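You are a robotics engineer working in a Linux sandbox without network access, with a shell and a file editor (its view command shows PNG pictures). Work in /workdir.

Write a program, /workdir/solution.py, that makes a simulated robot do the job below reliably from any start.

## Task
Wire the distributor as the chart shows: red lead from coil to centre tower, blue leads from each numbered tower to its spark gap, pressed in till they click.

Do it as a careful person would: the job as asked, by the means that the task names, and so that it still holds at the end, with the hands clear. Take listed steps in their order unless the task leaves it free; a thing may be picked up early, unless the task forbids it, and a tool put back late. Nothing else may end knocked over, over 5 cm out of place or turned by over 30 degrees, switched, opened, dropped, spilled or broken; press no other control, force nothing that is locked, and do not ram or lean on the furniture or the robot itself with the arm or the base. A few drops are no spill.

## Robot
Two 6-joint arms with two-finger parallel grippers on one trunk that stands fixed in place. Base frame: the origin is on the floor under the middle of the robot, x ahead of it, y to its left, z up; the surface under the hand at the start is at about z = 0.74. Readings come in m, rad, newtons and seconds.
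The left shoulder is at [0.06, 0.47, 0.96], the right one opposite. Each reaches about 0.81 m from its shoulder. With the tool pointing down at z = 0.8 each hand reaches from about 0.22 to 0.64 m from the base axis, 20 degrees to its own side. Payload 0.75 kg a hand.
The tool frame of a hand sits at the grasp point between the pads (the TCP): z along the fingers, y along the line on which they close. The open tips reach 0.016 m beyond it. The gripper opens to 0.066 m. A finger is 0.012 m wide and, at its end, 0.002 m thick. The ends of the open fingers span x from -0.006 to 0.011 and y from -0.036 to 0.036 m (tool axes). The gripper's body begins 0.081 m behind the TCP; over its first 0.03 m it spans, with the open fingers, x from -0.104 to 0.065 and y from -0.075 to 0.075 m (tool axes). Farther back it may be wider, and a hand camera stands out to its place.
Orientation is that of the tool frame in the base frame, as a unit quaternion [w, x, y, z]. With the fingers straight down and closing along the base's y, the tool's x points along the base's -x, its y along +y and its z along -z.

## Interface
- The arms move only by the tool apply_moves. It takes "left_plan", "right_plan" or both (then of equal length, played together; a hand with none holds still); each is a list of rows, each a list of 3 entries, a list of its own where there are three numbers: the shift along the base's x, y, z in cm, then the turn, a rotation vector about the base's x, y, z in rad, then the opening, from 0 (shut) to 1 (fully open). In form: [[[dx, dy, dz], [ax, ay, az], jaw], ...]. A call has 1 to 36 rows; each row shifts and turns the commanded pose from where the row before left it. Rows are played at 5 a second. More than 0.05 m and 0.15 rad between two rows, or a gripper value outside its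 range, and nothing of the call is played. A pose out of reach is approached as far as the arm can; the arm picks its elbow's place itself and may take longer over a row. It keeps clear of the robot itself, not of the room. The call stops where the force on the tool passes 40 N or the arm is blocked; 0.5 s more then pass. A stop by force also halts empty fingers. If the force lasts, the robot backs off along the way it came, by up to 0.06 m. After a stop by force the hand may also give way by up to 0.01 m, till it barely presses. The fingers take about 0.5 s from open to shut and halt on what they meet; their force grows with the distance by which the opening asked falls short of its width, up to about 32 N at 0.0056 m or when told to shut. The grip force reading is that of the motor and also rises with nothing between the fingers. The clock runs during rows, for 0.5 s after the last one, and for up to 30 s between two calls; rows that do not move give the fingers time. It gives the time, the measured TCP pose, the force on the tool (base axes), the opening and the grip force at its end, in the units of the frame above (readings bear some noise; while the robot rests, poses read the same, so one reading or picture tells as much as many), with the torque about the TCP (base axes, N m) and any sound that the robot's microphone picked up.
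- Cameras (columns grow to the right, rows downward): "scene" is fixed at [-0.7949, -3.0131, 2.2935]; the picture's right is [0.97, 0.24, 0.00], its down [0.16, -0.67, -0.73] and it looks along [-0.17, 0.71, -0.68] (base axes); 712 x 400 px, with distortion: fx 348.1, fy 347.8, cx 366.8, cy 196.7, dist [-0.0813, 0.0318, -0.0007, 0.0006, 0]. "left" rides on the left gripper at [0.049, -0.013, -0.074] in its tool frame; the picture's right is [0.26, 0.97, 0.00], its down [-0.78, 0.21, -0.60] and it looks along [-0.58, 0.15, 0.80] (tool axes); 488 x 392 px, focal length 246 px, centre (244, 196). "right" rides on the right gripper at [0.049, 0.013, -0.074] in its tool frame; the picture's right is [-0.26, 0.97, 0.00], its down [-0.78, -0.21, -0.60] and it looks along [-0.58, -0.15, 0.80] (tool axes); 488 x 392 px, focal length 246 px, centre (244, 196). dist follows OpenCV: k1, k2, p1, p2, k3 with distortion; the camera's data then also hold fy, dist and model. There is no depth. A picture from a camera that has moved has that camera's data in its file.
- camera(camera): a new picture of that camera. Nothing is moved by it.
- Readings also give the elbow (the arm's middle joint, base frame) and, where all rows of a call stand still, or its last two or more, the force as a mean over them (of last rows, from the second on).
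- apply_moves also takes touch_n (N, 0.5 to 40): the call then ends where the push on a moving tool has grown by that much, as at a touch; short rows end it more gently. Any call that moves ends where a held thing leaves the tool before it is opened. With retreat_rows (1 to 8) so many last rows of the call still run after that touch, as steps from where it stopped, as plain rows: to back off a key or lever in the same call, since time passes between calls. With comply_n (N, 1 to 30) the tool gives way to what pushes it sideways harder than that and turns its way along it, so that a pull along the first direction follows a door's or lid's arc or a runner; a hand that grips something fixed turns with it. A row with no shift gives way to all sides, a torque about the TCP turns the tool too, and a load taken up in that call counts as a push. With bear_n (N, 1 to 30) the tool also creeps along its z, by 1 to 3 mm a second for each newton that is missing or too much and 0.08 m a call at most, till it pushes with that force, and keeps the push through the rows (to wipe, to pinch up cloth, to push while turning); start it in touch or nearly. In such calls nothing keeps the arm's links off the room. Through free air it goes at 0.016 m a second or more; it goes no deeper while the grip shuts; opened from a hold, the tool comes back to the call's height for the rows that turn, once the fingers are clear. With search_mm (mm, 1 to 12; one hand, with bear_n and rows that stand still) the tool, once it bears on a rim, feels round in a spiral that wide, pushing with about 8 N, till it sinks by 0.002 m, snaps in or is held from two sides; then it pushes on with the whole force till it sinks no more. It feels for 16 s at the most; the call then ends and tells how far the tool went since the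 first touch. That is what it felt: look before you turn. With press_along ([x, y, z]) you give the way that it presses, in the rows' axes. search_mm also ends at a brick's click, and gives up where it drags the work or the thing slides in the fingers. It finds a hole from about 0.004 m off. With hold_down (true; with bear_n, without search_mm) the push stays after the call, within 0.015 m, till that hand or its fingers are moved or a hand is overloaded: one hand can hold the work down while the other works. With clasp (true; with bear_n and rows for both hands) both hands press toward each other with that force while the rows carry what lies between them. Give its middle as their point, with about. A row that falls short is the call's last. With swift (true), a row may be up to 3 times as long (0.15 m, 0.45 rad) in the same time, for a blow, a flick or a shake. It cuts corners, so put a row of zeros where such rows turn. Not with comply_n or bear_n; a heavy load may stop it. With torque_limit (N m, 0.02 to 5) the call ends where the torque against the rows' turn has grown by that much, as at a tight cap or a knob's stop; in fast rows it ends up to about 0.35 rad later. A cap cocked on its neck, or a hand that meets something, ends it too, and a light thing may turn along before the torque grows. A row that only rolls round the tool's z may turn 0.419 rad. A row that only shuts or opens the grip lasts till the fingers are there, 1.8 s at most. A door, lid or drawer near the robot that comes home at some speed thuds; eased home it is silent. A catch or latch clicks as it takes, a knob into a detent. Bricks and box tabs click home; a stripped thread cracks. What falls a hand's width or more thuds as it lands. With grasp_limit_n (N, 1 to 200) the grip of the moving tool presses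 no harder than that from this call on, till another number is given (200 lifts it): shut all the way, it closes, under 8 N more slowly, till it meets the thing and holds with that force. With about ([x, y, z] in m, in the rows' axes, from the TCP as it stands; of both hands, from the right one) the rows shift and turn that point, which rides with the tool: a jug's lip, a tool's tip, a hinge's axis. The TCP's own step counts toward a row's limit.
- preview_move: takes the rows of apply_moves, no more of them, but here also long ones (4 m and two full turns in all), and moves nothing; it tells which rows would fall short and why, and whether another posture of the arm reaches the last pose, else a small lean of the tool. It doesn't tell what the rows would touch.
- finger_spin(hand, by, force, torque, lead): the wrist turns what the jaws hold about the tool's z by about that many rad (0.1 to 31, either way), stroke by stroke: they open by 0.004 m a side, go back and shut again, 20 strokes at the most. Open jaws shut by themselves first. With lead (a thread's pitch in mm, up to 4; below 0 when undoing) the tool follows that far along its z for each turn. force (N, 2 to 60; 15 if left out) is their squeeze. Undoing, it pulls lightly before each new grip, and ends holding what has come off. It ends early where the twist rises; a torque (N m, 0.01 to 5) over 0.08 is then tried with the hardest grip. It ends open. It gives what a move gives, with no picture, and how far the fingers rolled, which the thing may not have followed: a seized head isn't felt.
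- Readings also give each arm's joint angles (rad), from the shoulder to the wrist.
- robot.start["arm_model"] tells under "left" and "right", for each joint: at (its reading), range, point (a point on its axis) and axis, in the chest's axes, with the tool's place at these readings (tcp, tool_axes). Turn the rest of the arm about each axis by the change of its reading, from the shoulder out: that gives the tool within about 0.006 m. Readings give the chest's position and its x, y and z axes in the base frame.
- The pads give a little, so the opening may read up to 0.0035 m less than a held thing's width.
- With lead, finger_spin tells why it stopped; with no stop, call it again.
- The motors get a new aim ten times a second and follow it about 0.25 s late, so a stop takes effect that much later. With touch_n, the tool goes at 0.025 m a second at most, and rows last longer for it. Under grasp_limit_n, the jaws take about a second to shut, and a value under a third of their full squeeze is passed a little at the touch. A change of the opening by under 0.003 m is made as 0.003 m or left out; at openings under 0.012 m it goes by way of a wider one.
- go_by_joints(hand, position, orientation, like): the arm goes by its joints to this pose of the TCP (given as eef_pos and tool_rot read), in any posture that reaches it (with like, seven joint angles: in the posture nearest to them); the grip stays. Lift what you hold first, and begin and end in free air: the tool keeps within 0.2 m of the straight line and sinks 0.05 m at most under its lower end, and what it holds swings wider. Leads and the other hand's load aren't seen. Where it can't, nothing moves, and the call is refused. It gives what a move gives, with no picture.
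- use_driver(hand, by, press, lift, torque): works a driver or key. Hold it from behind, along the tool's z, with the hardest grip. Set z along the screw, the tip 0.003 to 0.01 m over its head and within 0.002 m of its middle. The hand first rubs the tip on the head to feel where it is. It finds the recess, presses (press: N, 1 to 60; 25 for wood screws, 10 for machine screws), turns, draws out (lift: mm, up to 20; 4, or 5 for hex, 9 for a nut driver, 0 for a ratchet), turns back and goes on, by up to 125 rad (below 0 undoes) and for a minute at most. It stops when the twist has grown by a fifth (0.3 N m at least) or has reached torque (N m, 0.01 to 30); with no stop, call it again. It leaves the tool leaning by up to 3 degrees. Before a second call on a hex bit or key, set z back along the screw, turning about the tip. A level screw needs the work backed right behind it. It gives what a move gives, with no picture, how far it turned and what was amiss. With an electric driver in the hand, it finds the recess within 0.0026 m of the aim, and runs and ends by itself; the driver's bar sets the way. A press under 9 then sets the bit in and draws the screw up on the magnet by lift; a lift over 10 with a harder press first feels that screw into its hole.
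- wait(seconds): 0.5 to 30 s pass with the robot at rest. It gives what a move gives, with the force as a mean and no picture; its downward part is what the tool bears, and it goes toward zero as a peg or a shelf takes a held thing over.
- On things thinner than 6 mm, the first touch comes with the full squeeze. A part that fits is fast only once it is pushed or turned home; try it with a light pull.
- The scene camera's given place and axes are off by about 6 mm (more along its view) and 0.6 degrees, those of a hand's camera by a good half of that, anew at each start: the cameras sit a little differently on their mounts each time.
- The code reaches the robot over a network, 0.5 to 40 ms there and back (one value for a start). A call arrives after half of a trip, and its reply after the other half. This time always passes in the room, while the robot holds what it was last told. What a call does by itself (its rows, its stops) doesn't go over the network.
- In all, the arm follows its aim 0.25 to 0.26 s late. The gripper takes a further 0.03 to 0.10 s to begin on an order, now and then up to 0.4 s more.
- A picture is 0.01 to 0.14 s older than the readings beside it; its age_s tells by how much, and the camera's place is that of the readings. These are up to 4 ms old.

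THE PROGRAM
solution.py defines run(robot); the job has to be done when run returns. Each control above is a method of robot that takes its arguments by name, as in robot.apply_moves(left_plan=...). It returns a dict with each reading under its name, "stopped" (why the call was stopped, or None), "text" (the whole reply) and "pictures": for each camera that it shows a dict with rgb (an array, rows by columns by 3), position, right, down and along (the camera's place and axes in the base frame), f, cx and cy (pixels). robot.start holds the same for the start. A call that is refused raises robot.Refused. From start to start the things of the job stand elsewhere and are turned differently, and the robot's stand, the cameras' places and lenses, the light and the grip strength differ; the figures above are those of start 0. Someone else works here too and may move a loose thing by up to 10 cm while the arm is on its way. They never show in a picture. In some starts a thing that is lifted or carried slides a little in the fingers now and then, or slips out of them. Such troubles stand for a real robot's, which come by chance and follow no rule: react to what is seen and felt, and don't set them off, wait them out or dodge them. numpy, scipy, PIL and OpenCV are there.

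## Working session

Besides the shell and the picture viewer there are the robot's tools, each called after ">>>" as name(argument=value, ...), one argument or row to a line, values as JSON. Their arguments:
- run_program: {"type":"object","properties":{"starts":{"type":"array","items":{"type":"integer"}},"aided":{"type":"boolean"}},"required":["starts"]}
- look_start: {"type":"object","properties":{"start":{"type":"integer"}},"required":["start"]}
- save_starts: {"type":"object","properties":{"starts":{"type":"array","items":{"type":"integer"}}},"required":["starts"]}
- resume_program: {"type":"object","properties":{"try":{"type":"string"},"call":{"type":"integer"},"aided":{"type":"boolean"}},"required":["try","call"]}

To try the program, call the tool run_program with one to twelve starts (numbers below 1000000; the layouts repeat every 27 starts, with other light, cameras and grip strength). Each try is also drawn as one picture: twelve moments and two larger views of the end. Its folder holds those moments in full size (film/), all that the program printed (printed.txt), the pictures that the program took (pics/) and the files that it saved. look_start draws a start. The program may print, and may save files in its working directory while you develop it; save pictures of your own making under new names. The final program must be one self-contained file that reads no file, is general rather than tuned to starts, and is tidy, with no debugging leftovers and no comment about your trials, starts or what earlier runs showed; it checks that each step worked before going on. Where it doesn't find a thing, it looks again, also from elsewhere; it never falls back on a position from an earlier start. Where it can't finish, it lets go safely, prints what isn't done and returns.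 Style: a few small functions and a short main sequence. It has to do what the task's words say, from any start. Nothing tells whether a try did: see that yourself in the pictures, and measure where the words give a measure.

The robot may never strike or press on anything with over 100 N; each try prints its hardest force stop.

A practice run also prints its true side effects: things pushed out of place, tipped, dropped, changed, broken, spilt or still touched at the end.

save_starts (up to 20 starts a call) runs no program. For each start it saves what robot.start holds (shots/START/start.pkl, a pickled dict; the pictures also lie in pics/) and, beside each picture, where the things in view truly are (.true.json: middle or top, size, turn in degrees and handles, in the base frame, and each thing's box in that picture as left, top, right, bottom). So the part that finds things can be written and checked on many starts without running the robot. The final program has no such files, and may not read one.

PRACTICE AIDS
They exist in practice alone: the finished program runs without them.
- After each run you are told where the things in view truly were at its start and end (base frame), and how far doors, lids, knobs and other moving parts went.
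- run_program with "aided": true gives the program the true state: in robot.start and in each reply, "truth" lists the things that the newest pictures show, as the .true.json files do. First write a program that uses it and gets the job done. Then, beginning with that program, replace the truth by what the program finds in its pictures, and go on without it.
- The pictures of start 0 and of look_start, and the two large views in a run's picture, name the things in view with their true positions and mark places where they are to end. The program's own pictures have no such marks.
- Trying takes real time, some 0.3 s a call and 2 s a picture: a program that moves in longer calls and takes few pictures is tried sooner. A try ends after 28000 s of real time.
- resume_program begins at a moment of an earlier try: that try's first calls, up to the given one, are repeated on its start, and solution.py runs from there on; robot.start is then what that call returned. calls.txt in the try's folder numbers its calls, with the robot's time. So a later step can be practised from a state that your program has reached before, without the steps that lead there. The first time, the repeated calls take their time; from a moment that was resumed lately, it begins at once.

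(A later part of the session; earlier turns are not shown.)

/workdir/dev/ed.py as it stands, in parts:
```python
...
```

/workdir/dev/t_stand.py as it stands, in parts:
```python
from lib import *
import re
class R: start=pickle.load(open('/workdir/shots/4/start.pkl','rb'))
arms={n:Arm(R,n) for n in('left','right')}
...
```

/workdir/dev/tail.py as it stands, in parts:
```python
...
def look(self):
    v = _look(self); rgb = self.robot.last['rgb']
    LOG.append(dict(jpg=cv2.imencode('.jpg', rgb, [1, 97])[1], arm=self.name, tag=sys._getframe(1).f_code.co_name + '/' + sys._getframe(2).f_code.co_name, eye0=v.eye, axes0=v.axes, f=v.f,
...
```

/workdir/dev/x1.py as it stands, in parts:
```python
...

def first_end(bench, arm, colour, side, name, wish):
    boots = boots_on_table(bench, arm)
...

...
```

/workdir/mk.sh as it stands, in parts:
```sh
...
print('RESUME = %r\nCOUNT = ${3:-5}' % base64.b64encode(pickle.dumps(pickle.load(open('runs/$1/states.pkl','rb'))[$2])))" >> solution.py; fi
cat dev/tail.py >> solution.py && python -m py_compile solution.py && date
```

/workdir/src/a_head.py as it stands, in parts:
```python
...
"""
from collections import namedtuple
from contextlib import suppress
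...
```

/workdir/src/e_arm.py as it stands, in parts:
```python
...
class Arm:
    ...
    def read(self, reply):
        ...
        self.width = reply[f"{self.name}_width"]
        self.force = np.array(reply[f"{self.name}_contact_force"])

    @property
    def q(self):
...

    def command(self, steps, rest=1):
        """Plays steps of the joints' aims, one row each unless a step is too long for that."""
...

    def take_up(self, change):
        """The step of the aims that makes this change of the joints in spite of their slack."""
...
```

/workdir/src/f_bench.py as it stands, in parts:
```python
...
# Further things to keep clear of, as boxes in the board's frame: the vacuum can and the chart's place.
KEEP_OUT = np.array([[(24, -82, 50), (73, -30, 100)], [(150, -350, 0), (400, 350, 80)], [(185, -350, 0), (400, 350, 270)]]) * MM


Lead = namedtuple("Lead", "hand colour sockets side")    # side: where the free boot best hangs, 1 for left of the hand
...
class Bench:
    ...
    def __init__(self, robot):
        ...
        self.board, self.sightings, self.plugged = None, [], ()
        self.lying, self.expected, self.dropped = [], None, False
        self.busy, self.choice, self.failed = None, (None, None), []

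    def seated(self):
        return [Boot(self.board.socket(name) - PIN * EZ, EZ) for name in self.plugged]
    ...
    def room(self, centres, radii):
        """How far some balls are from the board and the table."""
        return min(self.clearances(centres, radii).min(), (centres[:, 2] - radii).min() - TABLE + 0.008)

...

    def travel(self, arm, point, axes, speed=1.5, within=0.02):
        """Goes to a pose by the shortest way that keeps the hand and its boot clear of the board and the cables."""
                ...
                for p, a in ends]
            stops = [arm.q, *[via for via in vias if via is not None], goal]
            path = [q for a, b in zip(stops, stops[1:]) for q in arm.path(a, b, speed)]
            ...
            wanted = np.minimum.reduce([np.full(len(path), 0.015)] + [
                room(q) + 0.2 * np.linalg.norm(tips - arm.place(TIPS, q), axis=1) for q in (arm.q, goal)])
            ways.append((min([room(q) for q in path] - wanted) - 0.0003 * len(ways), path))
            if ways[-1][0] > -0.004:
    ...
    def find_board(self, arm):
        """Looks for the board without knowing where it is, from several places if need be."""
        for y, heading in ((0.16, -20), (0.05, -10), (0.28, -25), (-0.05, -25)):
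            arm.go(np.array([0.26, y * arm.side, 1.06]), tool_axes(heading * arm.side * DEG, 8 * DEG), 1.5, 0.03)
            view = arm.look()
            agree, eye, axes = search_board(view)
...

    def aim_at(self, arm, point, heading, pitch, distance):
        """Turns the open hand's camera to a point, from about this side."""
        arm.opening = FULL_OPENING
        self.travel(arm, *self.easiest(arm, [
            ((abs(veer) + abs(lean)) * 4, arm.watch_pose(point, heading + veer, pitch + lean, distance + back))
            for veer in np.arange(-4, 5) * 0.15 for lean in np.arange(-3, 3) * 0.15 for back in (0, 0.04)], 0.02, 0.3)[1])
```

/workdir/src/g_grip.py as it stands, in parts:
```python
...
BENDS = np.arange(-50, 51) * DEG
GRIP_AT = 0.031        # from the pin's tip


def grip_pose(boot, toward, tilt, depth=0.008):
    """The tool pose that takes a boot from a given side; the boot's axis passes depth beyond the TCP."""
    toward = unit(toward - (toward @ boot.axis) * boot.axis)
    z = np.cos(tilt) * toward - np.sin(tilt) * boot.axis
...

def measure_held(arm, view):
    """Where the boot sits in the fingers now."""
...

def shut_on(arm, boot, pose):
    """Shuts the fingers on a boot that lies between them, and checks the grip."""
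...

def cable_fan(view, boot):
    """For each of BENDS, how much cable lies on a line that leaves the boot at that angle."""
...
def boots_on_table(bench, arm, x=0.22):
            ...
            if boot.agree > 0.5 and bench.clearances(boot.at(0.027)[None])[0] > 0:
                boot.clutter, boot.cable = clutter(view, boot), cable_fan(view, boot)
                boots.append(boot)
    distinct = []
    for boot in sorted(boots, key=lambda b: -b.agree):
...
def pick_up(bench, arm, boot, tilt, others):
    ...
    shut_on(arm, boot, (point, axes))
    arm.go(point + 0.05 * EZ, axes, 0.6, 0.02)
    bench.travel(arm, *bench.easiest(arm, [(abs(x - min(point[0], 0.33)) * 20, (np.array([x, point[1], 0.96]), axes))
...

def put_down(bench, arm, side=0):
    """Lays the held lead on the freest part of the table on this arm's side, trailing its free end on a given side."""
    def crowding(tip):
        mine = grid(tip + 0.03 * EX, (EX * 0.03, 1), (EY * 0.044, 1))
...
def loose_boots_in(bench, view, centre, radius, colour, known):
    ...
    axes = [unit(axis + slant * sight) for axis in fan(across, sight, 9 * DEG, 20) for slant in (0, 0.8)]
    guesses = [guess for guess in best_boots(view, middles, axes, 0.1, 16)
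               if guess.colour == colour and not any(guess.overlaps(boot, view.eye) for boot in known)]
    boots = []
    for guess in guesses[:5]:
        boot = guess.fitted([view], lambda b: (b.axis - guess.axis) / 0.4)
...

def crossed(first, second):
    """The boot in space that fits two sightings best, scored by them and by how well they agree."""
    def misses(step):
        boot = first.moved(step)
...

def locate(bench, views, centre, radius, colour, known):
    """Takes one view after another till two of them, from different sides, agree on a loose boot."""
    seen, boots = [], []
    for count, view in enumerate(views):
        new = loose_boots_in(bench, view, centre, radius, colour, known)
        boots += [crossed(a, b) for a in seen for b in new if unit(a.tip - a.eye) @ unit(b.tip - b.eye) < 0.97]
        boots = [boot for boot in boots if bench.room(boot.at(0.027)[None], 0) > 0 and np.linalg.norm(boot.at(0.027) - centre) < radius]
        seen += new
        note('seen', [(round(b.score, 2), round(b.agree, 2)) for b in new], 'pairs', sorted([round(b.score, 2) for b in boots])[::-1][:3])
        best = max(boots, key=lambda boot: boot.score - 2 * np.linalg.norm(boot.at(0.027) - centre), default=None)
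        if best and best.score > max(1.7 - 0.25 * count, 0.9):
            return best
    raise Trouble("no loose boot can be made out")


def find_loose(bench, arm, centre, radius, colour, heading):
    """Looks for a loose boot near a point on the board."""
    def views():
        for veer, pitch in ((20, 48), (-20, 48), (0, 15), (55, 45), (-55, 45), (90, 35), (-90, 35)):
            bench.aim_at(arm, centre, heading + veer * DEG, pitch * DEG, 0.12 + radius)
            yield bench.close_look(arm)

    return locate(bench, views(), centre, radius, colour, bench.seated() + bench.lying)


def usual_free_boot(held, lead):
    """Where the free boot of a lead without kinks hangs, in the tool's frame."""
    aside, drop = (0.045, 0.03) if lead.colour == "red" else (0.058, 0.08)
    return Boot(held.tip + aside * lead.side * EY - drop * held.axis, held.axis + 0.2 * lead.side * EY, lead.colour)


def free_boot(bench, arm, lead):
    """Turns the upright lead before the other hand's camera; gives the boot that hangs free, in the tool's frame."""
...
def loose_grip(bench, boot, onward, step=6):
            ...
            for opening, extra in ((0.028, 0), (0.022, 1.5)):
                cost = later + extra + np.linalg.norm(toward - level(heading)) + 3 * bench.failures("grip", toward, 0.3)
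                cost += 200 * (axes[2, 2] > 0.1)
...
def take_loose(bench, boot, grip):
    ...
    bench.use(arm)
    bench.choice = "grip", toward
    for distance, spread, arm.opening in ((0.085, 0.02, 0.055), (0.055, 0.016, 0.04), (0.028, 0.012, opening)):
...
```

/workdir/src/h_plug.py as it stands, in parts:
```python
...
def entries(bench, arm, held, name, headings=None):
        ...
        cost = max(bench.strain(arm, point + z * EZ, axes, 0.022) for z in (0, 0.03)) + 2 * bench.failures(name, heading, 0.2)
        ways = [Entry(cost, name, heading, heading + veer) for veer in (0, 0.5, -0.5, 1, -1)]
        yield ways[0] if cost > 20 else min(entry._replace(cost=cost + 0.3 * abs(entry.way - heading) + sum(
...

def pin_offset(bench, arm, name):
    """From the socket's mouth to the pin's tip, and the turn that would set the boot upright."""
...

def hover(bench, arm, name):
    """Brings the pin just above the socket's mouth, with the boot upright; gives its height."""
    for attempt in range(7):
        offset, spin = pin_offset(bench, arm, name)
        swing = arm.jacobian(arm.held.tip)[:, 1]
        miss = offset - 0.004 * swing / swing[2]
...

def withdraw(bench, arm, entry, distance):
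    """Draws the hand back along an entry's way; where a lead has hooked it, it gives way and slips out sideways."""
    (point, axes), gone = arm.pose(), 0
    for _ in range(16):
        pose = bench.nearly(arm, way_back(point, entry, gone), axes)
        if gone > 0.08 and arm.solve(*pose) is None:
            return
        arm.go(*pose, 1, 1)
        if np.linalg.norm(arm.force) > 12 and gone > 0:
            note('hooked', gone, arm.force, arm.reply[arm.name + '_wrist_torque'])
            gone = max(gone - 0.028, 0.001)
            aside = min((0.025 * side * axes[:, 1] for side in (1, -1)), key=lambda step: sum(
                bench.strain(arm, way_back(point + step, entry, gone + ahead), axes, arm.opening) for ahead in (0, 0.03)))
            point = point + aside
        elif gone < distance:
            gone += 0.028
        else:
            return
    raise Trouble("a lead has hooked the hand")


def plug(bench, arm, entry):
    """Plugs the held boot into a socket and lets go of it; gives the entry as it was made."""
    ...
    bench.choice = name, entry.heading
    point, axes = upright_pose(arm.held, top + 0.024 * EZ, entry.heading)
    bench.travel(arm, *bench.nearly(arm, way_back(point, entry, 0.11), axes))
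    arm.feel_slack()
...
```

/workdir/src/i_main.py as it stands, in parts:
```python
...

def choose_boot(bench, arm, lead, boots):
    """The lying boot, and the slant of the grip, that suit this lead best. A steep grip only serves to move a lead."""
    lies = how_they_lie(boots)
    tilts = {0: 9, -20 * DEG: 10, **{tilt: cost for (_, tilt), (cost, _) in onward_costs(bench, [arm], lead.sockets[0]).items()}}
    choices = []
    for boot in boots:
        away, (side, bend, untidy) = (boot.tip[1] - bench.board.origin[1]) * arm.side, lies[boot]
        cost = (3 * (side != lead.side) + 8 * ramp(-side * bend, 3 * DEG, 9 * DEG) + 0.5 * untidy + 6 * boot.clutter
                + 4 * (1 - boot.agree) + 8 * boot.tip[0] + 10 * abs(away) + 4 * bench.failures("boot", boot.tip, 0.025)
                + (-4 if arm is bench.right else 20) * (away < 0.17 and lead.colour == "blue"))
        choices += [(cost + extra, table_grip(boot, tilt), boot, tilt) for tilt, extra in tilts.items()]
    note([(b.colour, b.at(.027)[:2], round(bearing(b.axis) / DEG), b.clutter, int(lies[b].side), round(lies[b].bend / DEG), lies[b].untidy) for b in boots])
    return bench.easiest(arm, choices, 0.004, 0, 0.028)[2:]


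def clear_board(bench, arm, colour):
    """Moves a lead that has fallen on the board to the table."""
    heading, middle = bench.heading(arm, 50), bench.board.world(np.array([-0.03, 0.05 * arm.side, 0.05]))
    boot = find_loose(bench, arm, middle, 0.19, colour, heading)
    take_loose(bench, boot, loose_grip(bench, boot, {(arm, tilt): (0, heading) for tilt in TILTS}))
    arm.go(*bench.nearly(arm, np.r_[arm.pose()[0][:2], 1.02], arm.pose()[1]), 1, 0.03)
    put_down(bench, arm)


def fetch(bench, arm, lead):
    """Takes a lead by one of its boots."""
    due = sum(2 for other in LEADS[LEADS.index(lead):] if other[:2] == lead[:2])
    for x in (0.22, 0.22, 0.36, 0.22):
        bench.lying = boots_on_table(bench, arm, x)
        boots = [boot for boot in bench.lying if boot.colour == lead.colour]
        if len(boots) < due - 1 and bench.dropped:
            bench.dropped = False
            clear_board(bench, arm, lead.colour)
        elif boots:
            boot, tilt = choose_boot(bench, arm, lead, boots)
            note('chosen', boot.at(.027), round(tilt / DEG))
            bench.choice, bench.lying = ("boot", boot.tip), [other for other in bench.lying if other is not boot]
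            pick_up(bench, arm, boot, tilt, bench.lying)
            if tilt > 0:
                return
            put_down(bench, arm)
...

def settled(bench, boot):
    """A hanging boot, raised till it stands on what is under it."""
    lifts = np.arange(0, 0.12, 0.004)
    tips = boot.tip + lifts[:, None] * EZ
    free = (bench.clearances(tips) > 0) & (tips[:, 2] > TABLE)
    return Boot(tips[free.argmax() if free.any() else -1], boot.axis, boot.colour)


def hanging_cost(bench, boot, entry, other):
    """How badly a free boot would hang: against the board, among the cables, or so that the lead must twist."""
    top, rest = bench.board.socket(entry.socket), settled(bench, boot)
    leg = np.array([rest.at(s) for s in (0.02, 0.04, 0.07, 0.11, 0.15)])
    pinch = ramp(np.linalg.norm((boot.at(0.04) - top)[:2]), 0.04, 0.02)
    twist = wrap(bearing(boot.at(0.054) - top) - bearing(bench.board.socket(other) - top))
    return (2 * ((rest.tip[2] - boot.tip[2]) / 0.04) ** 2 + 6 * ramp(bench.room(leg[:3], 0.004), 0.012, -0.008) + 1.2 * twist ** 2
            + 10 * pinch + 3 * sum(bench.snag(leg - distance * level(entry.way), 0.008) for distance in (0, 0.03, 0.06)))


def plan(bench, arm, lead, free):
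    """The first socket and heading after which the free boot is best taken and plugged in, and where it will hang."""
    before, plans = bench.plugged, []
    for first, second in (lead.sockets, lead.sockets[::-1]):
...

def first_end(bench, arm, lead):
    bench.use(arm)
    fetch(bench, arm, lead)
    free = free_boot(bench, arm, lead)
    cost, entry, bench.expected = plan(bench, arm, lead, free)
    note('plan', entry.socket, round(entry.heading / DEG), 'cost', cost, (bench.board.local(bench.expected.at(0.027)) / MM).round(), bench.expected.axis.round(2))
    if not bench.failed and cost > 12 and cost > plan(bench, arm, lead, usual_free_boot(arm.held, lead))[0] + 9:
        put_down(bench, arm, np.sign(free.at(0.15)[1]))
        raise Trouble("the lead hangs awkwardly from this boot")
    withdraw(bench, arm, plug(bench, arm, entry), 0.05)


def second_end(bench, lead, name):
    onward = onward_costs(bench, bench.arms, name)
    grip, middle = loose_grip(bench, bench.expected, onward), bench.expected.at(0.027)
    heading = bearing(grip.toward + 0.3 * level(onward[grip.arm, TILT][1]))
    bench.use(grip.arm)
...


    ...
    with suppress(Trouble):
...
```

View /workdir/pics/a.png

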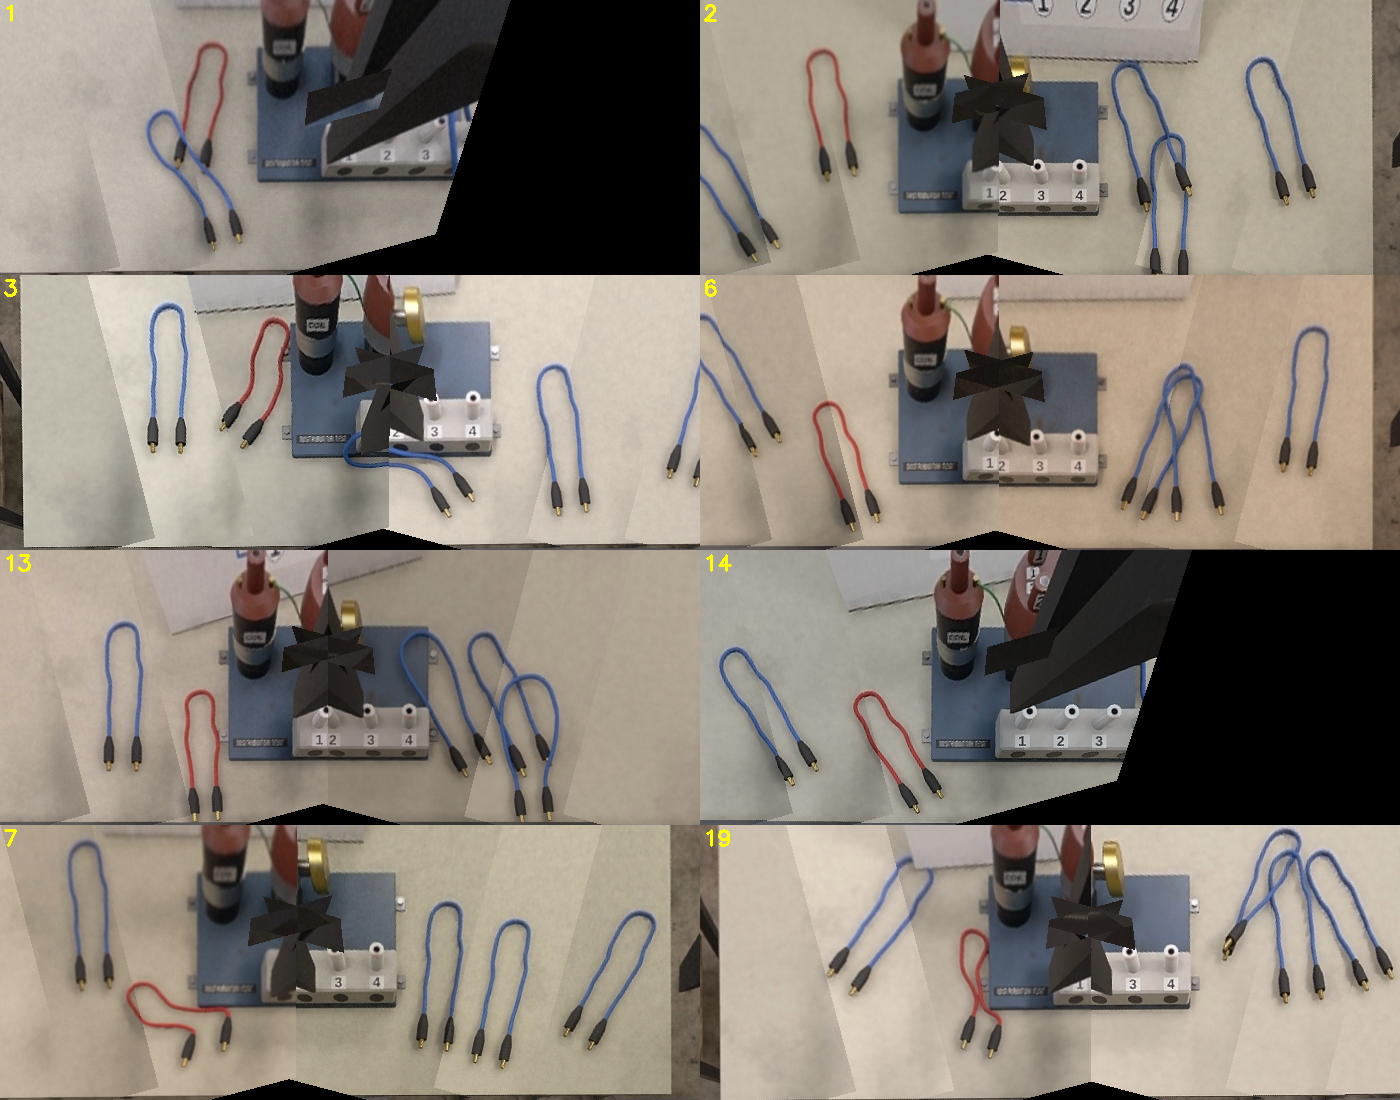

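```bash
cd /workdir/dev && python - <<'E'
from ed import *
sub(A,'from collections import namedtuple','import re\nfrom collections import namedtuple')
# ---- arm
between(E,'    def command(self, steps','    def take_up','''    def rows(self, step):
        """Moves the joints' aims by a step; gives it as one row, or as several where it is too long for that."""
        for parts in range(1, 200):
            poses = [self.pose(self.aim + share * step) for share in np.linspace(0, 1, parts + 1)]
            moves = np.array([(100 * (p1 - p0), turn_of(r1 @ r0.T)) for (p0, r0), (p1, r1) in zip(poses, poses[1:])])
            if (np.linalg.norm(moves, axis=2) < [4.2, 0.13]).all():
                break
        self.aim = self.aim + step
        return [[*move, float(np.clip(self.opening / FULL_OPENING, 0, 1))] for move in moves.tolist()]

    def command(self, steps, rest=1):
        """Plays steps of the joints' aims, and counts the snaps that are heard meanwhile."""
        rows = [row for step in list(steps) + [np.zeros(6)] * rest for row in self.rows(step)]
        for first in range(0, len(rows), 36):
            self.read(self.robot.apply_moves(**{f"{self.name}_plan": rows[first:first + 36]}))
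            text = self.reply["text"]
            self.snaps += bool(re.search(r"^heard.*(snap|click)", text, re.M))
            short = any(float(m) > 0.004 or float(rad) > 0.02 for m, rad in re.findall(r"short by ([\\d.]+) m and ([\\d.]+) rad", text))
            if short or self.reply["stopped"] or "commanded pose is now" in text:
                self.aim, self.lag = self.reading - self.sag * short, np.minimum(self.sag, self.slack)
                raise Trouble(f"the {self.name} arm did not get through its move ({self.reply['stopped'] or 'fell short'})")

''')
sub(E,'''_contact_force"])
''','''_contact_force"])
        self.torque = np.array(reply[f"{self.name}_wrist_torque"])
''')
# ---- bench
sub(F,'''(400, 350, 270)]]) * MM

''','''(400, 350, 270)]]) * MM
STAND = np.array([0.177, 0.84])    # x and z of the front edge of the plate that carries the arms
''')
sub(F,'''        self.busy, self.choice, self.failed = None, (None, None), []
''','''        self.busy, self.choice, self.failed, self.awkward = None, (None, None), [], []

    def other(self, arm):
        return self.left if arm is self.right else self.right

    def anchor(self):
        """The socket of a lead that is in at one end only, or None."""
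        lead = next((lead for lead in LEADS if self.plugged and self.plugged[-1] in lead.sockets), None)
        return self.plugged[-1] if lead and not set(lead.sockets) <= set(self.plugged) else None
''')
sub(F,'''        """How far some balls are from the board and the table."""
        return min(self.clearances(centres, radii).min(), (centres[:, 2] - radii).min() - TABLE + 0.008)''',
'''        """How far some balls are from the board, the table and the robot's stand."""
        to_stand = np.linalg.norm(np.maximum(centres[:, ::2] - STAND, 0), axis=1)
        return (np.minimum.reduce([self.clearances(centres), centres[:, 2] - TABLE + 0.008, to_stand]) - radii).min()''')
between(F,'    def travel(','            stops = [arm.q','''    def leeway(self, arm, q):
        """How far the hand and its boot are from the board and the cables, and a lead that is half in from being taut."""
        (centres, radii), slack = arm.balls(*arm.pose(q), arm.opening if arm.held is None else arm.width), 1
        if arm.held is not None:
            boot = [arm.place(arm.held.at(s), q) for s in (0, 0.02, 0.04)]
            centres, radii = np.vstack([centres, boot]), np.r_[radii, 0, 0.008, 0.008]
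            if self.anchor():
                slack = (0.2 if arm.held.colour == "red" else 0.26) - np.linalg.norm(boot[1] - self.board.socket(self.anchor()))
        return min(self.room(centres, radii), 0.015) - 0.03 * self.snag(centres, radii) + 0.3 * min(slack, 0)

    def travel(self, arm, point, axes, speed=1.5, within=0.02):
        """Goes to a pose by the shortest way that leaves enough leeway: straight, or lifted and drawn back at its ends."""
        ends = [arm.pose(), (point, axes)]
        goal = arm.solve(point, axes)
        if goal is None:
            raise Trouble(f"the {arm.name} arm can't reach {point.round(2)}")
        ways = []
        for lift, *backs in ((0,), (0, 0, 0), (0.03, 0, 0), (0, 0.05, 0.05), (0.02, 0.11), (0.04, 0.05, 0.05), (0.02, 0, 0.11),
                             (0.02, 0.11, 0.11), (0.08, 0.15), (0.1, 0.05, 0.05), (0.02, 0.18, 0.18), (0.1, 0.15, 0.15)):
            vias = [arm.solve(np.r_[p[:2], max(ends[0][0][2], point[2]) + lift] - back * level(bearing(a[:, 2] - a[:, 0])), a)
                    for (p, a), back in zip(ends, backs)]
''')
sub(F,'                room(q) + 0.2','                self.leeway(arm, q) + 0.2')
sub(F,'[room(q) for q in path] - wanted) - 0.0003','[self.leeway(arm, q) for q in path] - wanted) - 0.0002')
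sub(F,'''            arm.go(np.array([0.26, y * arm.side, 1.06]), tool_axes(heading * arm.side * DEG, 8 * DEG), 1.5, 0.03)
''','''            y = arm.side * np.clip(y + (self.board.origin[1] * arm.side if self.board else 0), 0, 0.4)
            arm.go(np.array([0.26, y, 1.06]), tool_axes(heading * arm.side * DEG, 8 * DEG), 1.5, 0.03)
''')
sub(F,'(0.28, -25), (-0.05, -25))','(0.28, -25), (0.05, -30), (0.14, -40))')
between(F,'    def aim_at(',None,'''    def aim_at(self, arm, point, heading, pitch, distance):
        """Turns the open hand's camera to a point, from about this side; tells whether it could."""
        arm.opening = FULL_OPENING
        pose = self.easiest(arm, [((abs(veer) + abs(lean)) * 4, arm.watch_pose(point, heading + veer, pitch + lean, distance + back))
                                  for veer in np.arange(-4, 5) * 0.15 for lean in np.arange(-3, 3) * 0.15 for back in (0, 0.04)],
                            0.02, 0.3)[1]
        if self.strain(arm, *pose, FULL_OPENING, 0.02) > 7:
            return False
        self.travel(arm, *pose)
        return True
''')
# ---- grip
sub(G,'GRIP_AT = 0.031 ','GRIP_AT = 0.032 ')
between(G,'def grip_pose','    toward = unit(toward -','''def grip_pose(boot, toward, tilt, depth=None):
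    """The tool pose that takes a boot from a given side; the boot's axis passes depth beyond the TCP."""
    depth = depth or 0.008 + 0.003 * ramp(boot.axis[2], 0.7, 0.4)
''')
between(G,'def measure_held','def shut_on','''def measure_held(arm, view, pin_free=True):
    """Where the boot sits in the fingers now. A pull on the cable can pivot it there, which only a free pin shows."""
    if not arm.has_boot():
        raise Trouble("there is no boot between the fingers")
    point, axes = arm.seen_pose(view)
    last, fits = carried(arm.held, point, axes), []
    for swing in np.array([0, -15, 15, -30, 30] if pin_free else [0]) * DEG:
        before = last.moved(np.r_[0, 0, 0, swing * axes[:, 1]])

        def belief(boot):
            return np.r_[(boot.at(GRIP_AT) - point) @ axes[:, 1] / 0.003, (boot.at(0.027) - before.at(0.027)) / 0.003,
                         (boot.axis - before.axis) @ axes / ([0.1, 0.03, 0.1] if swing else 0.03)]

        with suppress(Trouble):
            fits.append(refind(view, before, 0.012, belief, least=0.25))
    if not fits:
        raise Trouble("the boot in the fingers can't be made out")
    boot = max(fits, key=lambda fit: fit.agree - 0.4 * np.linalg.norm(fit.axis - last.axis))
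    if np.linalg.norm(boot.axis - last.axis) > .09: note('pivot', round(np.arcsin(-boot.axis @ axes[:, 2]) / DEG), boot.agree, fits[0].agree)
    arm.held = in_tool(boot, point, axes)
    return boot


''')
sub(G,'''                boot.clutter, boot.cable = clutter(view, boot), cable_fan(view, boot)
''','''                boot.clutter, boot.cable = clutter(view, boot), cable_fan(view, boot)
                boot.tangled = boot.colour == "red" and blue_beside(bench, view, boot) > 0.05
''')
sub(G,'def cable_fan(','''def blue_beside(bench, view, boot):
    """How much blue cable lies on and round a boot; the board's plate is blue too, and left out."""
    spots = grid(boot.at(0.027), (boot.axis * 0.003, 10), (unit(np.cross(EZ, boot.axis)) * 0.003, 4))
    return (sample(colour_maps(view), view.project(spots)[None])[0][:, 3] * (bench.clearances(spots) > 0.015)).mean()


def cable_fan(''')
between(G,'''    arm.go(point + 0.05 * EZ, axes, 0.6, 0.02)''','\n\ndef put_down','''    lift_lead(bench, arm, boot)


def lift_lead(bench, arm, boot):
    """Draws the lead out from under what may lie on it, unless it reaches onto the board, and lifts it."""
    point, axes = arm.pose()
    if bench.clearances(np.array([boot.at(s) for s in np.arange(0, 0.2, 0.02)]) + 0.035 * EZ).min() > 0.02:
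        point = point - np.clip(point[0] - 0.27, 0, 0.08) * level(bearing(boot.axis))
        arm.go(*bench.nearly(arm, point + 0.025 * EZ, axes), 0.6, 0.02)
    arm.go(*bench.nearly(arm, point + 0.05 * EZ, axes), 0.6, 0.02)
    bench.travel(arm, *bench.easiest(arm, [(abs(x - 0.33) * 20, (np.array([x, point[1], 0.98]), axes))
                                           for x in np.arange(0.2, 0.5, 0.02)])[1], 1.2)
''')
between(G,'    for guess in guesses[:5]:','\n\ndef crossed','''    for guess in guesses[:8]:
        boot = guess.fitted([view], lambda b: (b.axis - guess.axis) / 0.4)
        boot.score, boot.eye = likeness(view, boot), view.eye
        boots.append(boot)
    return [boot for boot in boots if boot.score > 0.6]
''')
sub(G,'axes, 0.1, 16)','axes, 0.1, 24)')
between(G,'def locate(','def usual_free_boot','''def locate(bench, views, centre, radius, colour, known):
    """Takes one view after another till two of them, from different sides, agree on a loose boot; else gives None."""
    seen, boots = [], []
    for count, view in enumerate(views):
        new = loose_boots_in(bench, view, centre, radius, colour, known)
        boots += [crossed(a, b) for a in seen for b in new if unit(a.tip - a.eye) @ unit(b.tip - b.eye) < 0.97]
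        boots = [boot for boot in boots if bench.room(boot.at(0.027)[None], 0) > 0 and np.linalg.norm(boot.at(0.027) - centre) < radius
                 and all(np.linalg.norm(boot.at(0.027) - other.at(0.027)) > 0.012 for other in known)]
        seen += new
        note('seen', [(round(b.score, 2), round(b.agree, 2)) for b in new], 'pairs', sorted([round(b.score, 2) for b in boots])[::-1][:3])
        best = max(boots, key=lambda boot: boot.score - 4 * np.linalg.norm(boot.at(0.027) - centre), default=None)
        if best and best.score > max(2.2 - 0.2 * count, 1.5):
            return best
    return None


def find_loose(bench, arm, centre, radius, colour, heading):
    """Looks for a loose boot near a point; one found from afar is looked at again from nearby."""
    def views():
        for veer, pitch in ((20, 48), (-20, 48), (0, 15), (55, 45), (-55, 45)):
            if bench.aim_at(arm, centre, heading + veer * DEG, pitch * DEG - (radius > 0.15) * 0.4, 0.12 + min(radius, 0.2)):
                yield bench.close_look(arm)

    bench.use(arm)
    boot = locate(bench, views(), centre, radius, colour, bench.seated() + bench.lying)
    if boot and radius > 0.15:
        return find_loose(bench, arm, boot.at(0.027), 0.07, colour, heading) or boot
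    return boot


''')
between(G,'def free_boot(','\n\nGrip = ','''def showing_pose(bench, arm, tip, degrees):
    return bench.easiest(arm, [(5 * abs(veer), upright_pose(arm.held, tip, bench.heading(arm, degrees) + veer))
                               for veer in np.arange(-2, 3) * 0.1])[1]


def shown_boot(bench, arm, tip, headings, drop):
    """Turns the upright lead before the other hand's camera; gives a boot that hangs from it, in the tool's frame."""
    point, axes = upright_pose(arm.held, tip, bench.heading(arm, 55))

    def views():
        for pose in (showing_pose(bench, arm, tip, degrees) for degrees in headings):
            if arm.solve(*pose) is not None:
                bench.travel(arm, *pose)
                view, (now, turned) = bench.other(arm).look(), arm.pose()
                view.eye, view.axes = point + axes @ ((view.eye - now) @ turned), axes @ turned.T @ view.axes
                yield view

    boot = locate(bench, views(), tip - drop * EZ, 0.16 + 0.6 * drop, arm.held.colour, [carried(arm.held, point, axes)])
    return boot and in_tool(boot, point, axes)


def free_boot(bench, arm, lead):
    """How the held lead's other boot hangs. A kinked lead flops over, and is held higher to be seen."""
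    watcher = bench.other(arm)
    tip = min((np.array([x, bench.board.origin[1] + 0.24 * arm.side, 0.94]) for x in (0.32, 0.28, 0.36, 0.4, 0.24)),
              key=lambda tip: round(sum(bench.strain(arm, *showing_pose(bench, arm, tip, degrees), arm.width) for degrees in (55, 95))))
    bench.travel(arm, *showing_pose(bench, arm, tip, 55))
    any(bench.aim_at(watcher, tip - 0.02 * EZ, bench.heading(watcher, 75), 42 * DEG, distance) for distance in (0.28, 0.36))
    boot = shown_boot(bench, arm, tip, (55, 95, 20), 0) or shown_boot(bench, arm, tip + 0.14 * EZ, (20, 55, 95, 120, 75), 0.17)
    bench.travel(watcher, *bench.park_pose(watcher), 2)
    measure_held(arm, arm.look())
    U = upright_pose(arm.held, 0 * EZ, 0)[1]; note('free', *([(U @ (boot.at(.027) - arm.held.at(.027)) / MM).round(), (U @ boot.axis).round(2)] if boot else ['unseen']))
    return boot or usual_free_boot(arm.held, lead)
''')
sub(G,'3 * bench.failures("grip", toward, 0.3)','5 * bench.failures(arm.name, toward, 0.4)')
sub(G,'bench.choice = "grip", toward','bench.choice = arm.name, toward')
E
grep -n "bench.room(boot.at" ../src/g_grip.py
```

```text
251:        boots = [boot for boot in boots if bench.room(boot.at(0.027)[None], 0) > 0 and np.linalg.norm(boot.at(0.027) - centre) < radius
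```

```bash
cd /workdir/dev && python - <<'E'
from ed import *
between(F,'    def anchor(self)','    def seated','''    def anchor(self):
        """Where the lead in hand is plugged in, while that is so at one end only; else None."""
        ends = [self.board.socket(name) for name in self.lead.sockets if name in self.plugged]
        return ends[0] if len(ends) == 1 else None

''')
sub(F,'self.lying, self.expected, self.dropped = [], None, False','self.lead, self.lying, self.expected, self.dropped = LEADS[0], [], None, False')
# ---- plug
sub(H,'''        ways = [Entry(cost''','''        if bench.anchor() is not None:             # the gripper's rail must not get caught in the lead's own arch
            cost += 6 * ((point - bench.anchor()) @ level(heading) > 0.06) * ramp(abs((point - bench.anchor()) @ axes[:, 1]), 0.077, 0.057)
        ways = [Entry(cost''')
between(H,'def pin_offset','def hover','''def pin_offset(bench, arm, name, pin_free=False):
    """From the socket's mouth to the pin's tip, and the turn that would set the boot upright."""
    view = bench.close_look(arm)
    boot = measure_held(arm, view, pin_free)
    if view.agree < 25:
        raise Trouble(f"the {name} can't be made out")
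    offset = boot.tip - bench.board.socket(name)
    if offset[2] < -6 * MM and sample(colour_maps(view), view.project(boot.at(0.002))[None, None])[0, 0, 1] > 0.8:
        offset[:2] = 0.012 * unit(view.eye - boot.tip)[:2]    # brass that shows below the mouth is before the post
    note('  off', (offset / MM).round(1), (boot.axis[:2] / DEG).round(1), int(view.agree), boot.agree)
    return offset, np.cross(boot.axis, EZ)


''')
sub(H,'''        offset, spin = pin_offset(bench, arm, name)
        swing''','''        offset, spin = pin_offset(bench, arm, name, True)
        swing''')
between(H,'def withdraw','def plug(','''def withdraw(bench, arm, entry, distance):
    """Draws the hand back along an entry's way; where a lead has hooked it, it gives way and slips out sideways."""
    (point, axes), gone, side = arm.pose(), 0, 0
    for _ in range(22):
        pose, hooked = bench.nearly(arm, way_back(point, entry, gone), axes), True
        if gone > 0.04 and bench.strain(arm, *pose, arm.opening) > 20:
            return
        with suppress(Trouble):
            arm.go(*pose, 1, 1)
            hooked = np.linalg.norm(arm.force) > 11 and gone > 0
        if hooked:
            note('hooked', gone, arm.force, arm.torque)
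            side = side or np.sign(arm.torque[2])
            point, gone = point + 0.025 * side * level(entry.heading + 90 * DEG), max(gone - 0.03, 0.001)
        elif gone < distance:
            gone += 0.022
        else:
            return
    raise Trouble("a lead has hooked the hand")


''')
sub(H,'''    point, axes = upright_pose(arm.held, top + 0.024 * EZ, entry.heading)
    for distance''','''    if entry.cost > 30:
        raise Trouble(f"the hand can't get at the {name} with the boot as it is held")
    point, axes = upright_pose(arm.held, top + 0.024 * EZ, entry.heading)
    for distance''')
# ---- main
between(I,'def choose_boot','def settled','''def choose_boot(bench, arm, lead, boots):
    """The lying boot, and the slant of the grip, that suit this lead best. A steep grip only serves to move a lead."""
    lies = how_they_lie(boots)
    tilts = {0: 9, -20 * DEG: 10, **{tilt: cost for (_, tilt), (cost, _) in onward_costs(bench, [arm], lead.sockets[0]).items()}}
    choices = []
    for boot in boots:
        away, (side, bend, untidy) = (boot.tip[1] - bench.board.origin[1]) * arm.side, lies[boot]
        cost = (3 * (side != lead.side) + 8 * ramp(-side * bend, 3 * DEG, 9 * DEG) + 0.5 * untidy + 6 * boot.clutter
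                + 4 * (1 - boot.agree) + 8 * boot.tip[0] + 10 * abs(away) + 4 * bench.failures("boot", boot.tip, 0.025)
                + sum(5 * (np.linalg.norm(boot.tip - tip) < 0.09) for tip in bench.awkward)
                + (-4 if arm is bench.right else 20) * (away < 0.17 and lead.colour == "blue"))
        choices += [(cost + extra, table_grip(boot, tilt), boot, tilt) for tilt, extra in tilts.items()]
    note([(b.colour, b.at(.027)[:2], round(bearing(b.axis) / DEG), b.clutter, int(lies[b].side), round(lies[b].bend / DEG), lies[b].untidy) for b in boots])
    return bench.easiest(arm, choices, 0.004, 0, 0.028)[2:]


def clear_board(bench, arm, colour):
    """Moves a lead that has fallen on the board to the table."""
    heading, middle = bench.heading(arm, 50), bench.board.world(np.array([-0.03, 0.05 * arm.side, 0.05]))
    boot = find_loose(bench, arm, middle, 0.22, colour, heading)
    if boot:
        take_loose(bench, boot, loose_grip(bench, boot, {(arm, tilt): (0, heading) for tilt in TILTS}))
        arm.go(*bench.nearly(arm, np.r_[arm.pose()[0][:2], 1.02], arm.pose()[1]), 1, 0.03)
        put_down(bench, arm)


def fetch(bench, arm, lead):
    """Takes a lead by one of its boots; what lies in the way is moved first."""
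    due, tidied = sum(2 for other in LEADS[LEADS.index(lead):] if other[:2] == lead[:2]), bool(bench.failed)
    for x in (0.22, 0.22, 0.36, 0.22, 0.22):
        bench.lying = boots_on_table(bench, arm, x)
        boots = [boot for boot in bench.lying if boot.colour == lead.colour]
        on_top = [other for other in bench.lying for boot in boots if boot.tangled and not tidied
                  and other.colour == "blue" and np.linalg.norm(other.at(0.14) - boot.at(0.027)) < 0.13]
        if len(boots) < due - 1 and bench.dropped:
            bench.dropped = False
            clear_board(bench, arm, lead.colour)
        elif boots:
            boot, tilt = choose_boot(bench, arm, lead, list(set(on_top)) or boots)
            note('chosen', boot.colour, boot.at(.027), round(tilt / DEG))
            bench.choice, bench.lying = ("boot", boot.tip), [other for other in bench.lying if other is not boot]
            pick_up(bench, arm, boot, tilt, bench.lying)
            if tilt > 0 and not on_top:
                return
            put_down(bench, arm)
            tidied = True
    bench.dropped = True
    raise Trouble(f"no {lead.colour} lead can be taken")


''')
between(I,'def settled','def plan(','''def settled(bench, boot):
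    """A hanging boot, raised till it stands on what is under it."""
    lifts = np.arange(0, 0.32, 0.004)
    tips = boot.tip + lifts[:, None] * EZ
    free = (bench.clearances(tips) > 0) & (tips[:, 2] > TABLE)
    return Boot(tips[free.argmax() if free.any() else -1], boot.axis, boot.colour)


def hanging_cost(bench, boot, entry, other):
    """How badly a free boot would hang: against the board, among the cables, or so that the lead must twist."""
    top, rest = bench.board.socket(entry.socket), settled(bench, boot)
    leg, lift = np.array([rest.at(s) for s in (0.02, 0.04, 0.07, 0.11, 0.15)]), rest.tip[2] - boot.tip[2]
    pinch = ramp(np.linalg.norm((boot.at(0.04) - top)[:2]), 0.04, 0.02)
    twist = wrap(bearing(boot.at(0.054) - top) - bearing(bench.board.socket(other) - top))
    lies_down = ramp(lift, 0.04, 0.07)
    cramped = ramp(bench.room(leg[:3] + 0.04 * lies_down * EZ, 0.004), 0.012 + 0.04 * lies_down, -0.008)
    return (2 * min(lift / 0.04, 1.5) ** 2 + 6 * cramped + (1.2 - 0.6 * lies_down) * twist ** 2 + 10 * pinch
            + 3 * sum(bench.snag(leg - distance * level(entry.way), 0.008) for distance in (0, 0.03, 0.06)))


''')
between(I,'def first_end','def back_out','''def first_end(bench, arm, lead):
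    bench.use(arm)
    fetch(bench, arm, lead)
    free = free_boot(bench, arm, lead)
    cost, entry, bench.expected = plan(bench, arm, lead, free)
    note('plan', entry.socket, round(entry.heading / DEG), 'cost', cost, (bench.board.local(bench.expected.at(0.027)) / MM).round(), bench.expected.axis.round(2))
    spare = lead in LEADS[2:4]
    if len(bench.failed) < 1 + spare and cost > 12 and cost > plan(bench, arm, lead, usual_free_boot(arm.held, lead))[0] + 9 - 3 * spare:
        put_down(bench, arm, np.sign(free.at(0.15)[1]))
        bench.awkward += [bench.choice[1]] * spare
        raise Trouble("the lead hangs awkwardly from this boot")
    withdraw(bench, arm, plug(bench, arm, entry), 0.05)


def find_free_end(bench, lead, onward):
    """Looks for the free boot of a lead that is half in: where it should hang, and then as far as its cable reaches."""
    if bench.expected:
        grip, middle = loose_grip(bench, bench.expected, onward), bench.expected.at(0.027)
        heading = bearing(grip.toward + 0.3 * level(onward[grip.arm, TILT][1]))
        yield find_loose(bench, grip.arm, middle, 0.11, lead.colour, heading)
    own = getattr(bench, lead.hand)
    for arm, ahead, aside in ((own, -0.03, 0.08), (own, -0.1, -0.03), (bench.other(own), -0.03, 0.06)):
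        middle = np.r_[bench.anchor()[:2] + [ahead, aside * arm.side], TABLE + 0.05]
        yield find_loose(bench, arm, middle, 0.22, lead.colour, bench.heading(arm, 50))


def second_end(bench, lead, name):
    onward = onward_costs(bench, bench.arms, name)
    bench.expected = next(filter(None, find_free_end(bench, lead, onward)), None)
    if bench.expected is None:
        raise Trouble(f"the free boot for the {name} can't be found")
    grip = loose_grip(bench, bench.expected, onward)
    take_loose(bench, bench.expected, grip)
    withdraw(bench, grip.arm, plug(bench, grip.arm, min(entries(bench, grip.arm, grip.arm.held, name))), 0.15)


''')
between(I,'def back_out',None,'''def put_back(bench, arm):
    """Takes a boot that is still held back to where it hung, or lays its lead on the table."""
    point, axes = arm.pose()
    if not arm.has_boot():
        bench.dropped = True
    elif np.linalg.norm(point - arm.taken_at[0]) > 0.015:
        arm.go(*bench.nearly(arm, point + 0.035 * EZ, axes), 0.5, 1)
        put_down(bench, arm) if bench.anchor() is None else bench.travel(arm, *arm.taken_at)


def back_out(bench, arm):
    """After a mishap: puts back what is held, frees the hand and parks both arms."""
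    bench.failed.append(bench.choice)
    bench.choice = None, None
    with suppress(Trouble):
        arm.relax()
        if arm.held is not None:
            put_back(bench, arm)
    for veer in (0, 0.8, -0.8):
        with suppress(Trouble):
            arm.release(max(arm.opening, 0.026))
            axes = arm.pose()[1]
            heading = bearing(axes[:, 2] - axes[:, 0])
            if bench.room(*arm.balls(*arm.pose(), arm.opening)) < 0.06:
                arm.go(*bench.nearly(arm, arm.pose()[0] - 0.015 * axes[:, 2], axes), 0.7, 1)
            if bench.snag(*arm.balls(*arm.pose(), arm.opening)) > 0:
                withdraw(bench, arm, Entry(0, None, heading, heading - veer * arm.side), 0.08)
            bench.park(arm)
            return bench.park(bench.other(arm))


def wire(bench, lead):
    """Plugs in both ends of a lead, starting again from what is found after each mishap."""
    bench.lead, bench.failed, bench.expected = lead, [], None
    while not set(lead.sockets) <= set(bench.plugged) and len(bench.failed) < TRIES:
        try:
            if bench.anchor() is None:
                mark(bench, lead)
                first_end(bench, getattr(bench, lead.hand), lead)
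            mark(bench, lead)
            second_end(bench, lead, *set(lead.sockets) - set(bench.plugged))
            bench.park(bench.busy)
        except Trouble as trouble:
            oops(trouble)
            back_out(bench, bench.busy)


def inspect(bench, arm):
    """Looks the board over, and strikes off the sockets whose boot has come out again."""
    bench.use(arm)
    blackness = []
    for degrees in (35, 75):
        if bench.aim_at(arm, bench.board.world(np.array([-0.01, 0, 0.16])), bench.heading(arm, degrees), 40 * DEG, 0.36):
            view = bench.close_look(arm)
            spots = np.array([[boot.at(s) for s in np.arange(0.018, 0.042, 0.002)] for boot in bench.seated()])
            blackness.append(sample(colour_maps(view), view.project(spots))[..., 0].mean(axis=1))
    note('inspect', np.array(blackness).round(1).tolist())
    if blackness:
        bench.plugged = tuple(name for name, black in zip(bench.plugged, np.max(blackness, axis=0)) if black > 0.3)
    bench.park(arm)


def run(robot):
    bench = Bench(robot)
    try:
        bench.survey()
        for arm in bench.arms:
            for lead in LEADS:
                wire(bench, lead)
            if bench.plugged:
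                inspect(bench, arm)
    except Trouble as trouble:
        print(f"Stopped: {trouble}")
    empty = [name for name in SOCKETS if name not in bench.plugged]
    print(f"Not wired: {', '.join(empty)}" if empty else "All five leads are in.")
''')
E
cat t_plan2.py
```

```text
from lib import *
class R:
    start={f'{n}_{k}':v for n in('left','right') for k,v in (('width',.066),('joint angles',[0,0,0,1,0,1,0]),('contact_force',[0,0,0]))}
up=Boot(np.zeros(3),EZ)
def show(b,a,lead,free):
    c,e,B=plan(b,a,lead,free); b.plugged+=(e.socket,); other=[n for n in lead.sockets if n!=e.socket][0]; on=onward_costs(b,b.arms,other); g=loose_grip(b,B,on); b.plugged=b.plugged[:-1]; o=on[g.arm,g.tilt]
    return f'{c:4.1f} {e.socket[:7]:7} h{e.heading/DEG:4.0f} e{e.cost:.1f} B{(b.board.local(B.at(.027))/MM).round().astype(int)} {g.arm.name[0]}{bearing(g.toward)/DEG:4.0f} t{g.tilt/DEG:.0f} {g.cost-o[0]:.1f} then {o[1]/DEG:4.0f} {o[0]:.1f}'
if __name__=='__main__':
  for x,y in ((.38,-.07),(.43,.08),(.48,.14)):
    b=Bench(R); b.board=Board(x,y,0)
    for lead in LEADS:
        a=b.busy=getattr(b,lead.hand); pose=grip_pose(up,EX,38*DEG,.011); a.held=in_tool(up,*pose); t=time.time()
        row=[show(b,a,lead,usual_free_boot(a.held,lead._replace(side=side))) for side in (lead.side,-lead.side)]
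        print(' | '.join(row),f'{(time.time()-t)/2:.0f}s'); b.plugged+=lead.sockets
```

```bash
cd /workdir/dev && python - <<'E'
from ed import *
sub(I,'''    due, tidied = sum(2 for other in LEADS[LEADS.index(lead):] if other[:2] == lead[:2]), bool(bench.failed)
''','''    due = sum(name not in bench.plugged for other in LEADS if other[:2] == lead[:2] for name in other.sockets)
    tidied = bool(bench.failed)
''')
sub(I,'''        for arm in bench.arms:
            for lead in LEADS:
                wire(bench, lead)
            if bench.plugged:
                inspect(bench, arm)
''','''        for _ in range(2):
            if len(bench.plugged) < len(SOCKETS):
                for lead in LEADS:
                    wire(bench, lead)
                for arm in bench.arms:
                    inspect(bench, arm)
''')
sub(I,'        if bench.aim_at(arm, bench.board.world(np.array([-0.01','        if bench.plugged and bench.aim_at(arm, bench.board.world(np.array([-0.01')
sub(F,'''            if self.anchor():
                slack = (0.2 if arm.held.colour == "red" else 0.26) - np.linalg.norm(boot[1] - self.board.socket(self.anchor()))''','''            if self.anchor() is not None:
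                slack = (0.2 if self.lead.colour == "red" else 0.26) - np.linalg.norm(boot[1] - self.anchor())''')
sub('dev/tail.py','''    v = _look(self); rgb''','''    if len(LOG) > 300: raise RuntimeError('budget')
    v = _look(self); rgb''')
sub('dev/t_plan2.py',"('contact_force',[0,0,0]))","('contact_force',[0,0,0]),('wrist_torque',[0,0,0]))")
sub('dev/t_plan2.py',"a=b.busy=getattr","b.lead=lead; a=b.busy=getattr")
E
python t_plan2.py
```

```text
 1.9 coil    h -30 e0.0 B[ 23  74 127] l -43 t38 1.3 then    0 0.1 |  3.9 centre  h   0 e0.0 B[ 48  63 150] l -91 t38 0.3 then -105 0.0 2s
 6.4 gap 1   h -35 e0.0 B[-27  80  43] l -25 t30 0.3 then  -35 4.0 | 10.6 gap 1   h   5 e0.0 B[-58 -35 107] l -13 t30 0.7 then  -35 4.0 2s
10.1 tower 2 h  70 e1.7 B[-35  59  74] r -31 t38 2.6 then   90 0.0 | 13.7 gap 2   h  45 e1.9 B[-19 -70  43] r 113 t38 2.8 then  -10 5.4 3s
 2.5 gap 3   h  80 e0.1 B[ -1 -89  43] r  89 t38 0.1 then   95 0.6 | 11.2 gap 3   h  35 e0.2 B[-100  -26   79] r  52 t38 1.2 then   95 0.6 2s
 3.5 gap 4   h 110 e0.1 B[  -4 -109   43] r 102 t38 0.1 then  100 1.6 | 11.6 tower 4 h 115 e2.7 B[-33 -38  74] r 114 t30 3.9 then   90 1.0 3s
 1.2 coil    h -50 e0.1 B[ 10  86 127] l  11 t38 0.2 then   10 0.1 |  3.8 centre  h   5 e0.0 B[ 44  63 150] l -98 t38 0.3 then -105 0.0 2s
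 8.7 gap 1   h -65 e0.0 B[-6 55 43] l -60 t30 0.9 then  -30 6.0 | 12.5 gap 1   h   5 e0.0 B[-58 -35 107] l -13 t30 0.6 then  -30 6.0 2s
 9.9 tower 2 h  65 e1.7 B[-33  64  74] l -19 t38 1.4 then   10 2.2 | 13.4 gap 2   h  45 e1.4 B[-19 -70  43] r 107 t38 1.7 then   75 6.8 4s
 2.5 gap 3   h  80 e0.1 B[ -1 -89  43] r  84 t38 0.0 then   85 0.7 | 10.8 gap 3   h  40 e0.5 B[-104  -30   79] r  53 t38 0.8 then   85 0.7 2s
 3.5 gap 4   h 110 e0.1 B[  -4 -109   43] r 102 t38 0.1 then  100 1.6 | 13.0 gap 4   h   0 e0.3 B[-64 -68 151] r  46 t38 4.4 then  100 1.6 3s
 1.0 coil    h -45 e0.0 B[ 13  82 127] l  11 t38 0.2 then   10 0.1 |  3.8 centre  h   5 e0.0 B[ 44  63 150] l -98 t38 0.3 then -105 0.0 1s
 7.4 gap 1   h -60 e0.0 B[-9 60 43] l -55 t30 0.3 then  -45 5.6 | 12.4 gap 1   h   5 e0.0 B[-58 -35 107] l -13 t30 0.8 then  -45 5.6 1s
11.9 gap 2   h  75 e0.2 B[-125   -9   27] l  42 t38 1.5 then  -55 3.6 | 16.0 gap 2   h  80 e0.1 B[ -1 -36  43] l  36 t38 8.8 then  -55 3.6 2s
 8.4 gap 3   h  80 e0.1 B[ -1 -89  43] r  89 t30 0.5 then   60 6.1 | 16.0 gap 3   h  35 e0.2 B[-100  -26   79] r  47 t30 0.5 then   60 6.1 1s
 9.9 gap 4   h 115 e0.1 B[  -6 -104   43] r  96 t22 0.3 then   85 8.0 | 14.5 gap 4   h  70 e0.6 B[-123 -109   27] l  36 t38 0.8 then   -5 8.7 3s
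```

```bash
cd /workdir && ./mk.sh && python - <<'E'
import ast,builtins,sys
src=open('/workdir/solution.py').read(); t=ast.parse(src)
defined=set(dir(builtins))
for n in ast.walk(t):
    if isinstance(n,(ast.FunctionDef,ast.ClassDef)): defined.add(n.name)
    elif isinstance(n,ast.Name) and isinstance(n.ctx,ast.Store): defined.add(n.id)
    elif isinstance(n,ast.arg): defined.add(n.arg)
    elif isinstance(n,ast.alias): defined.add((n.asname or n.name).split('.')[0])
    elif isinstance(n,ast.ExceptHandler) and n.name: defined.add(n.name)
print({n.id for n in ast.walk(t) if isinstance(n,ast.Name)}-defined)
import symtable
def walk(s,g):
    for x in s.get_symbols():
        if s.get_type()=='function' and x.is_global() and x.get_name() not in g: print('undefined',s.get_name(),x.get_name())
    for c in s.get_children(): walk(c,g)
top=symtable.symtable(src,'s','exec'); walk(top,{x.get_name() for x in top.get_symbols() if x.is_assigned() or x.is_imported()}|set(dir(builtins)))
E
cat > dev/lint.py <<'E'
import symtable,builtins
src=open('/workdir/solution.py').read()
def walk(s,g):
    for x in s.get_symbols():
        if s.get_type()=='function' and x.is_global() and x.get_name() not in g|{'RESUME','COUNT'}: print('undefined',s.get_name(),x.get_name())
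    for c in s.get_children(): walk(c,g)
top=symtable.symtable(src,'s','exec'); walk(top,{x.get_name() for x in top.get_symbols() if x.is_assigned() or x.is_imported()}|set(dir(builtins)))
E
sed -i 's/&& date/\&\& python dev\/lint.py \&\& date/' mk.sh
```

```text
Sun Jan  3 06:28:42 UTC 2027
{'RESUME', 'COUNT'}
undefined resumed RESUME
undefined resumed COUNT
```

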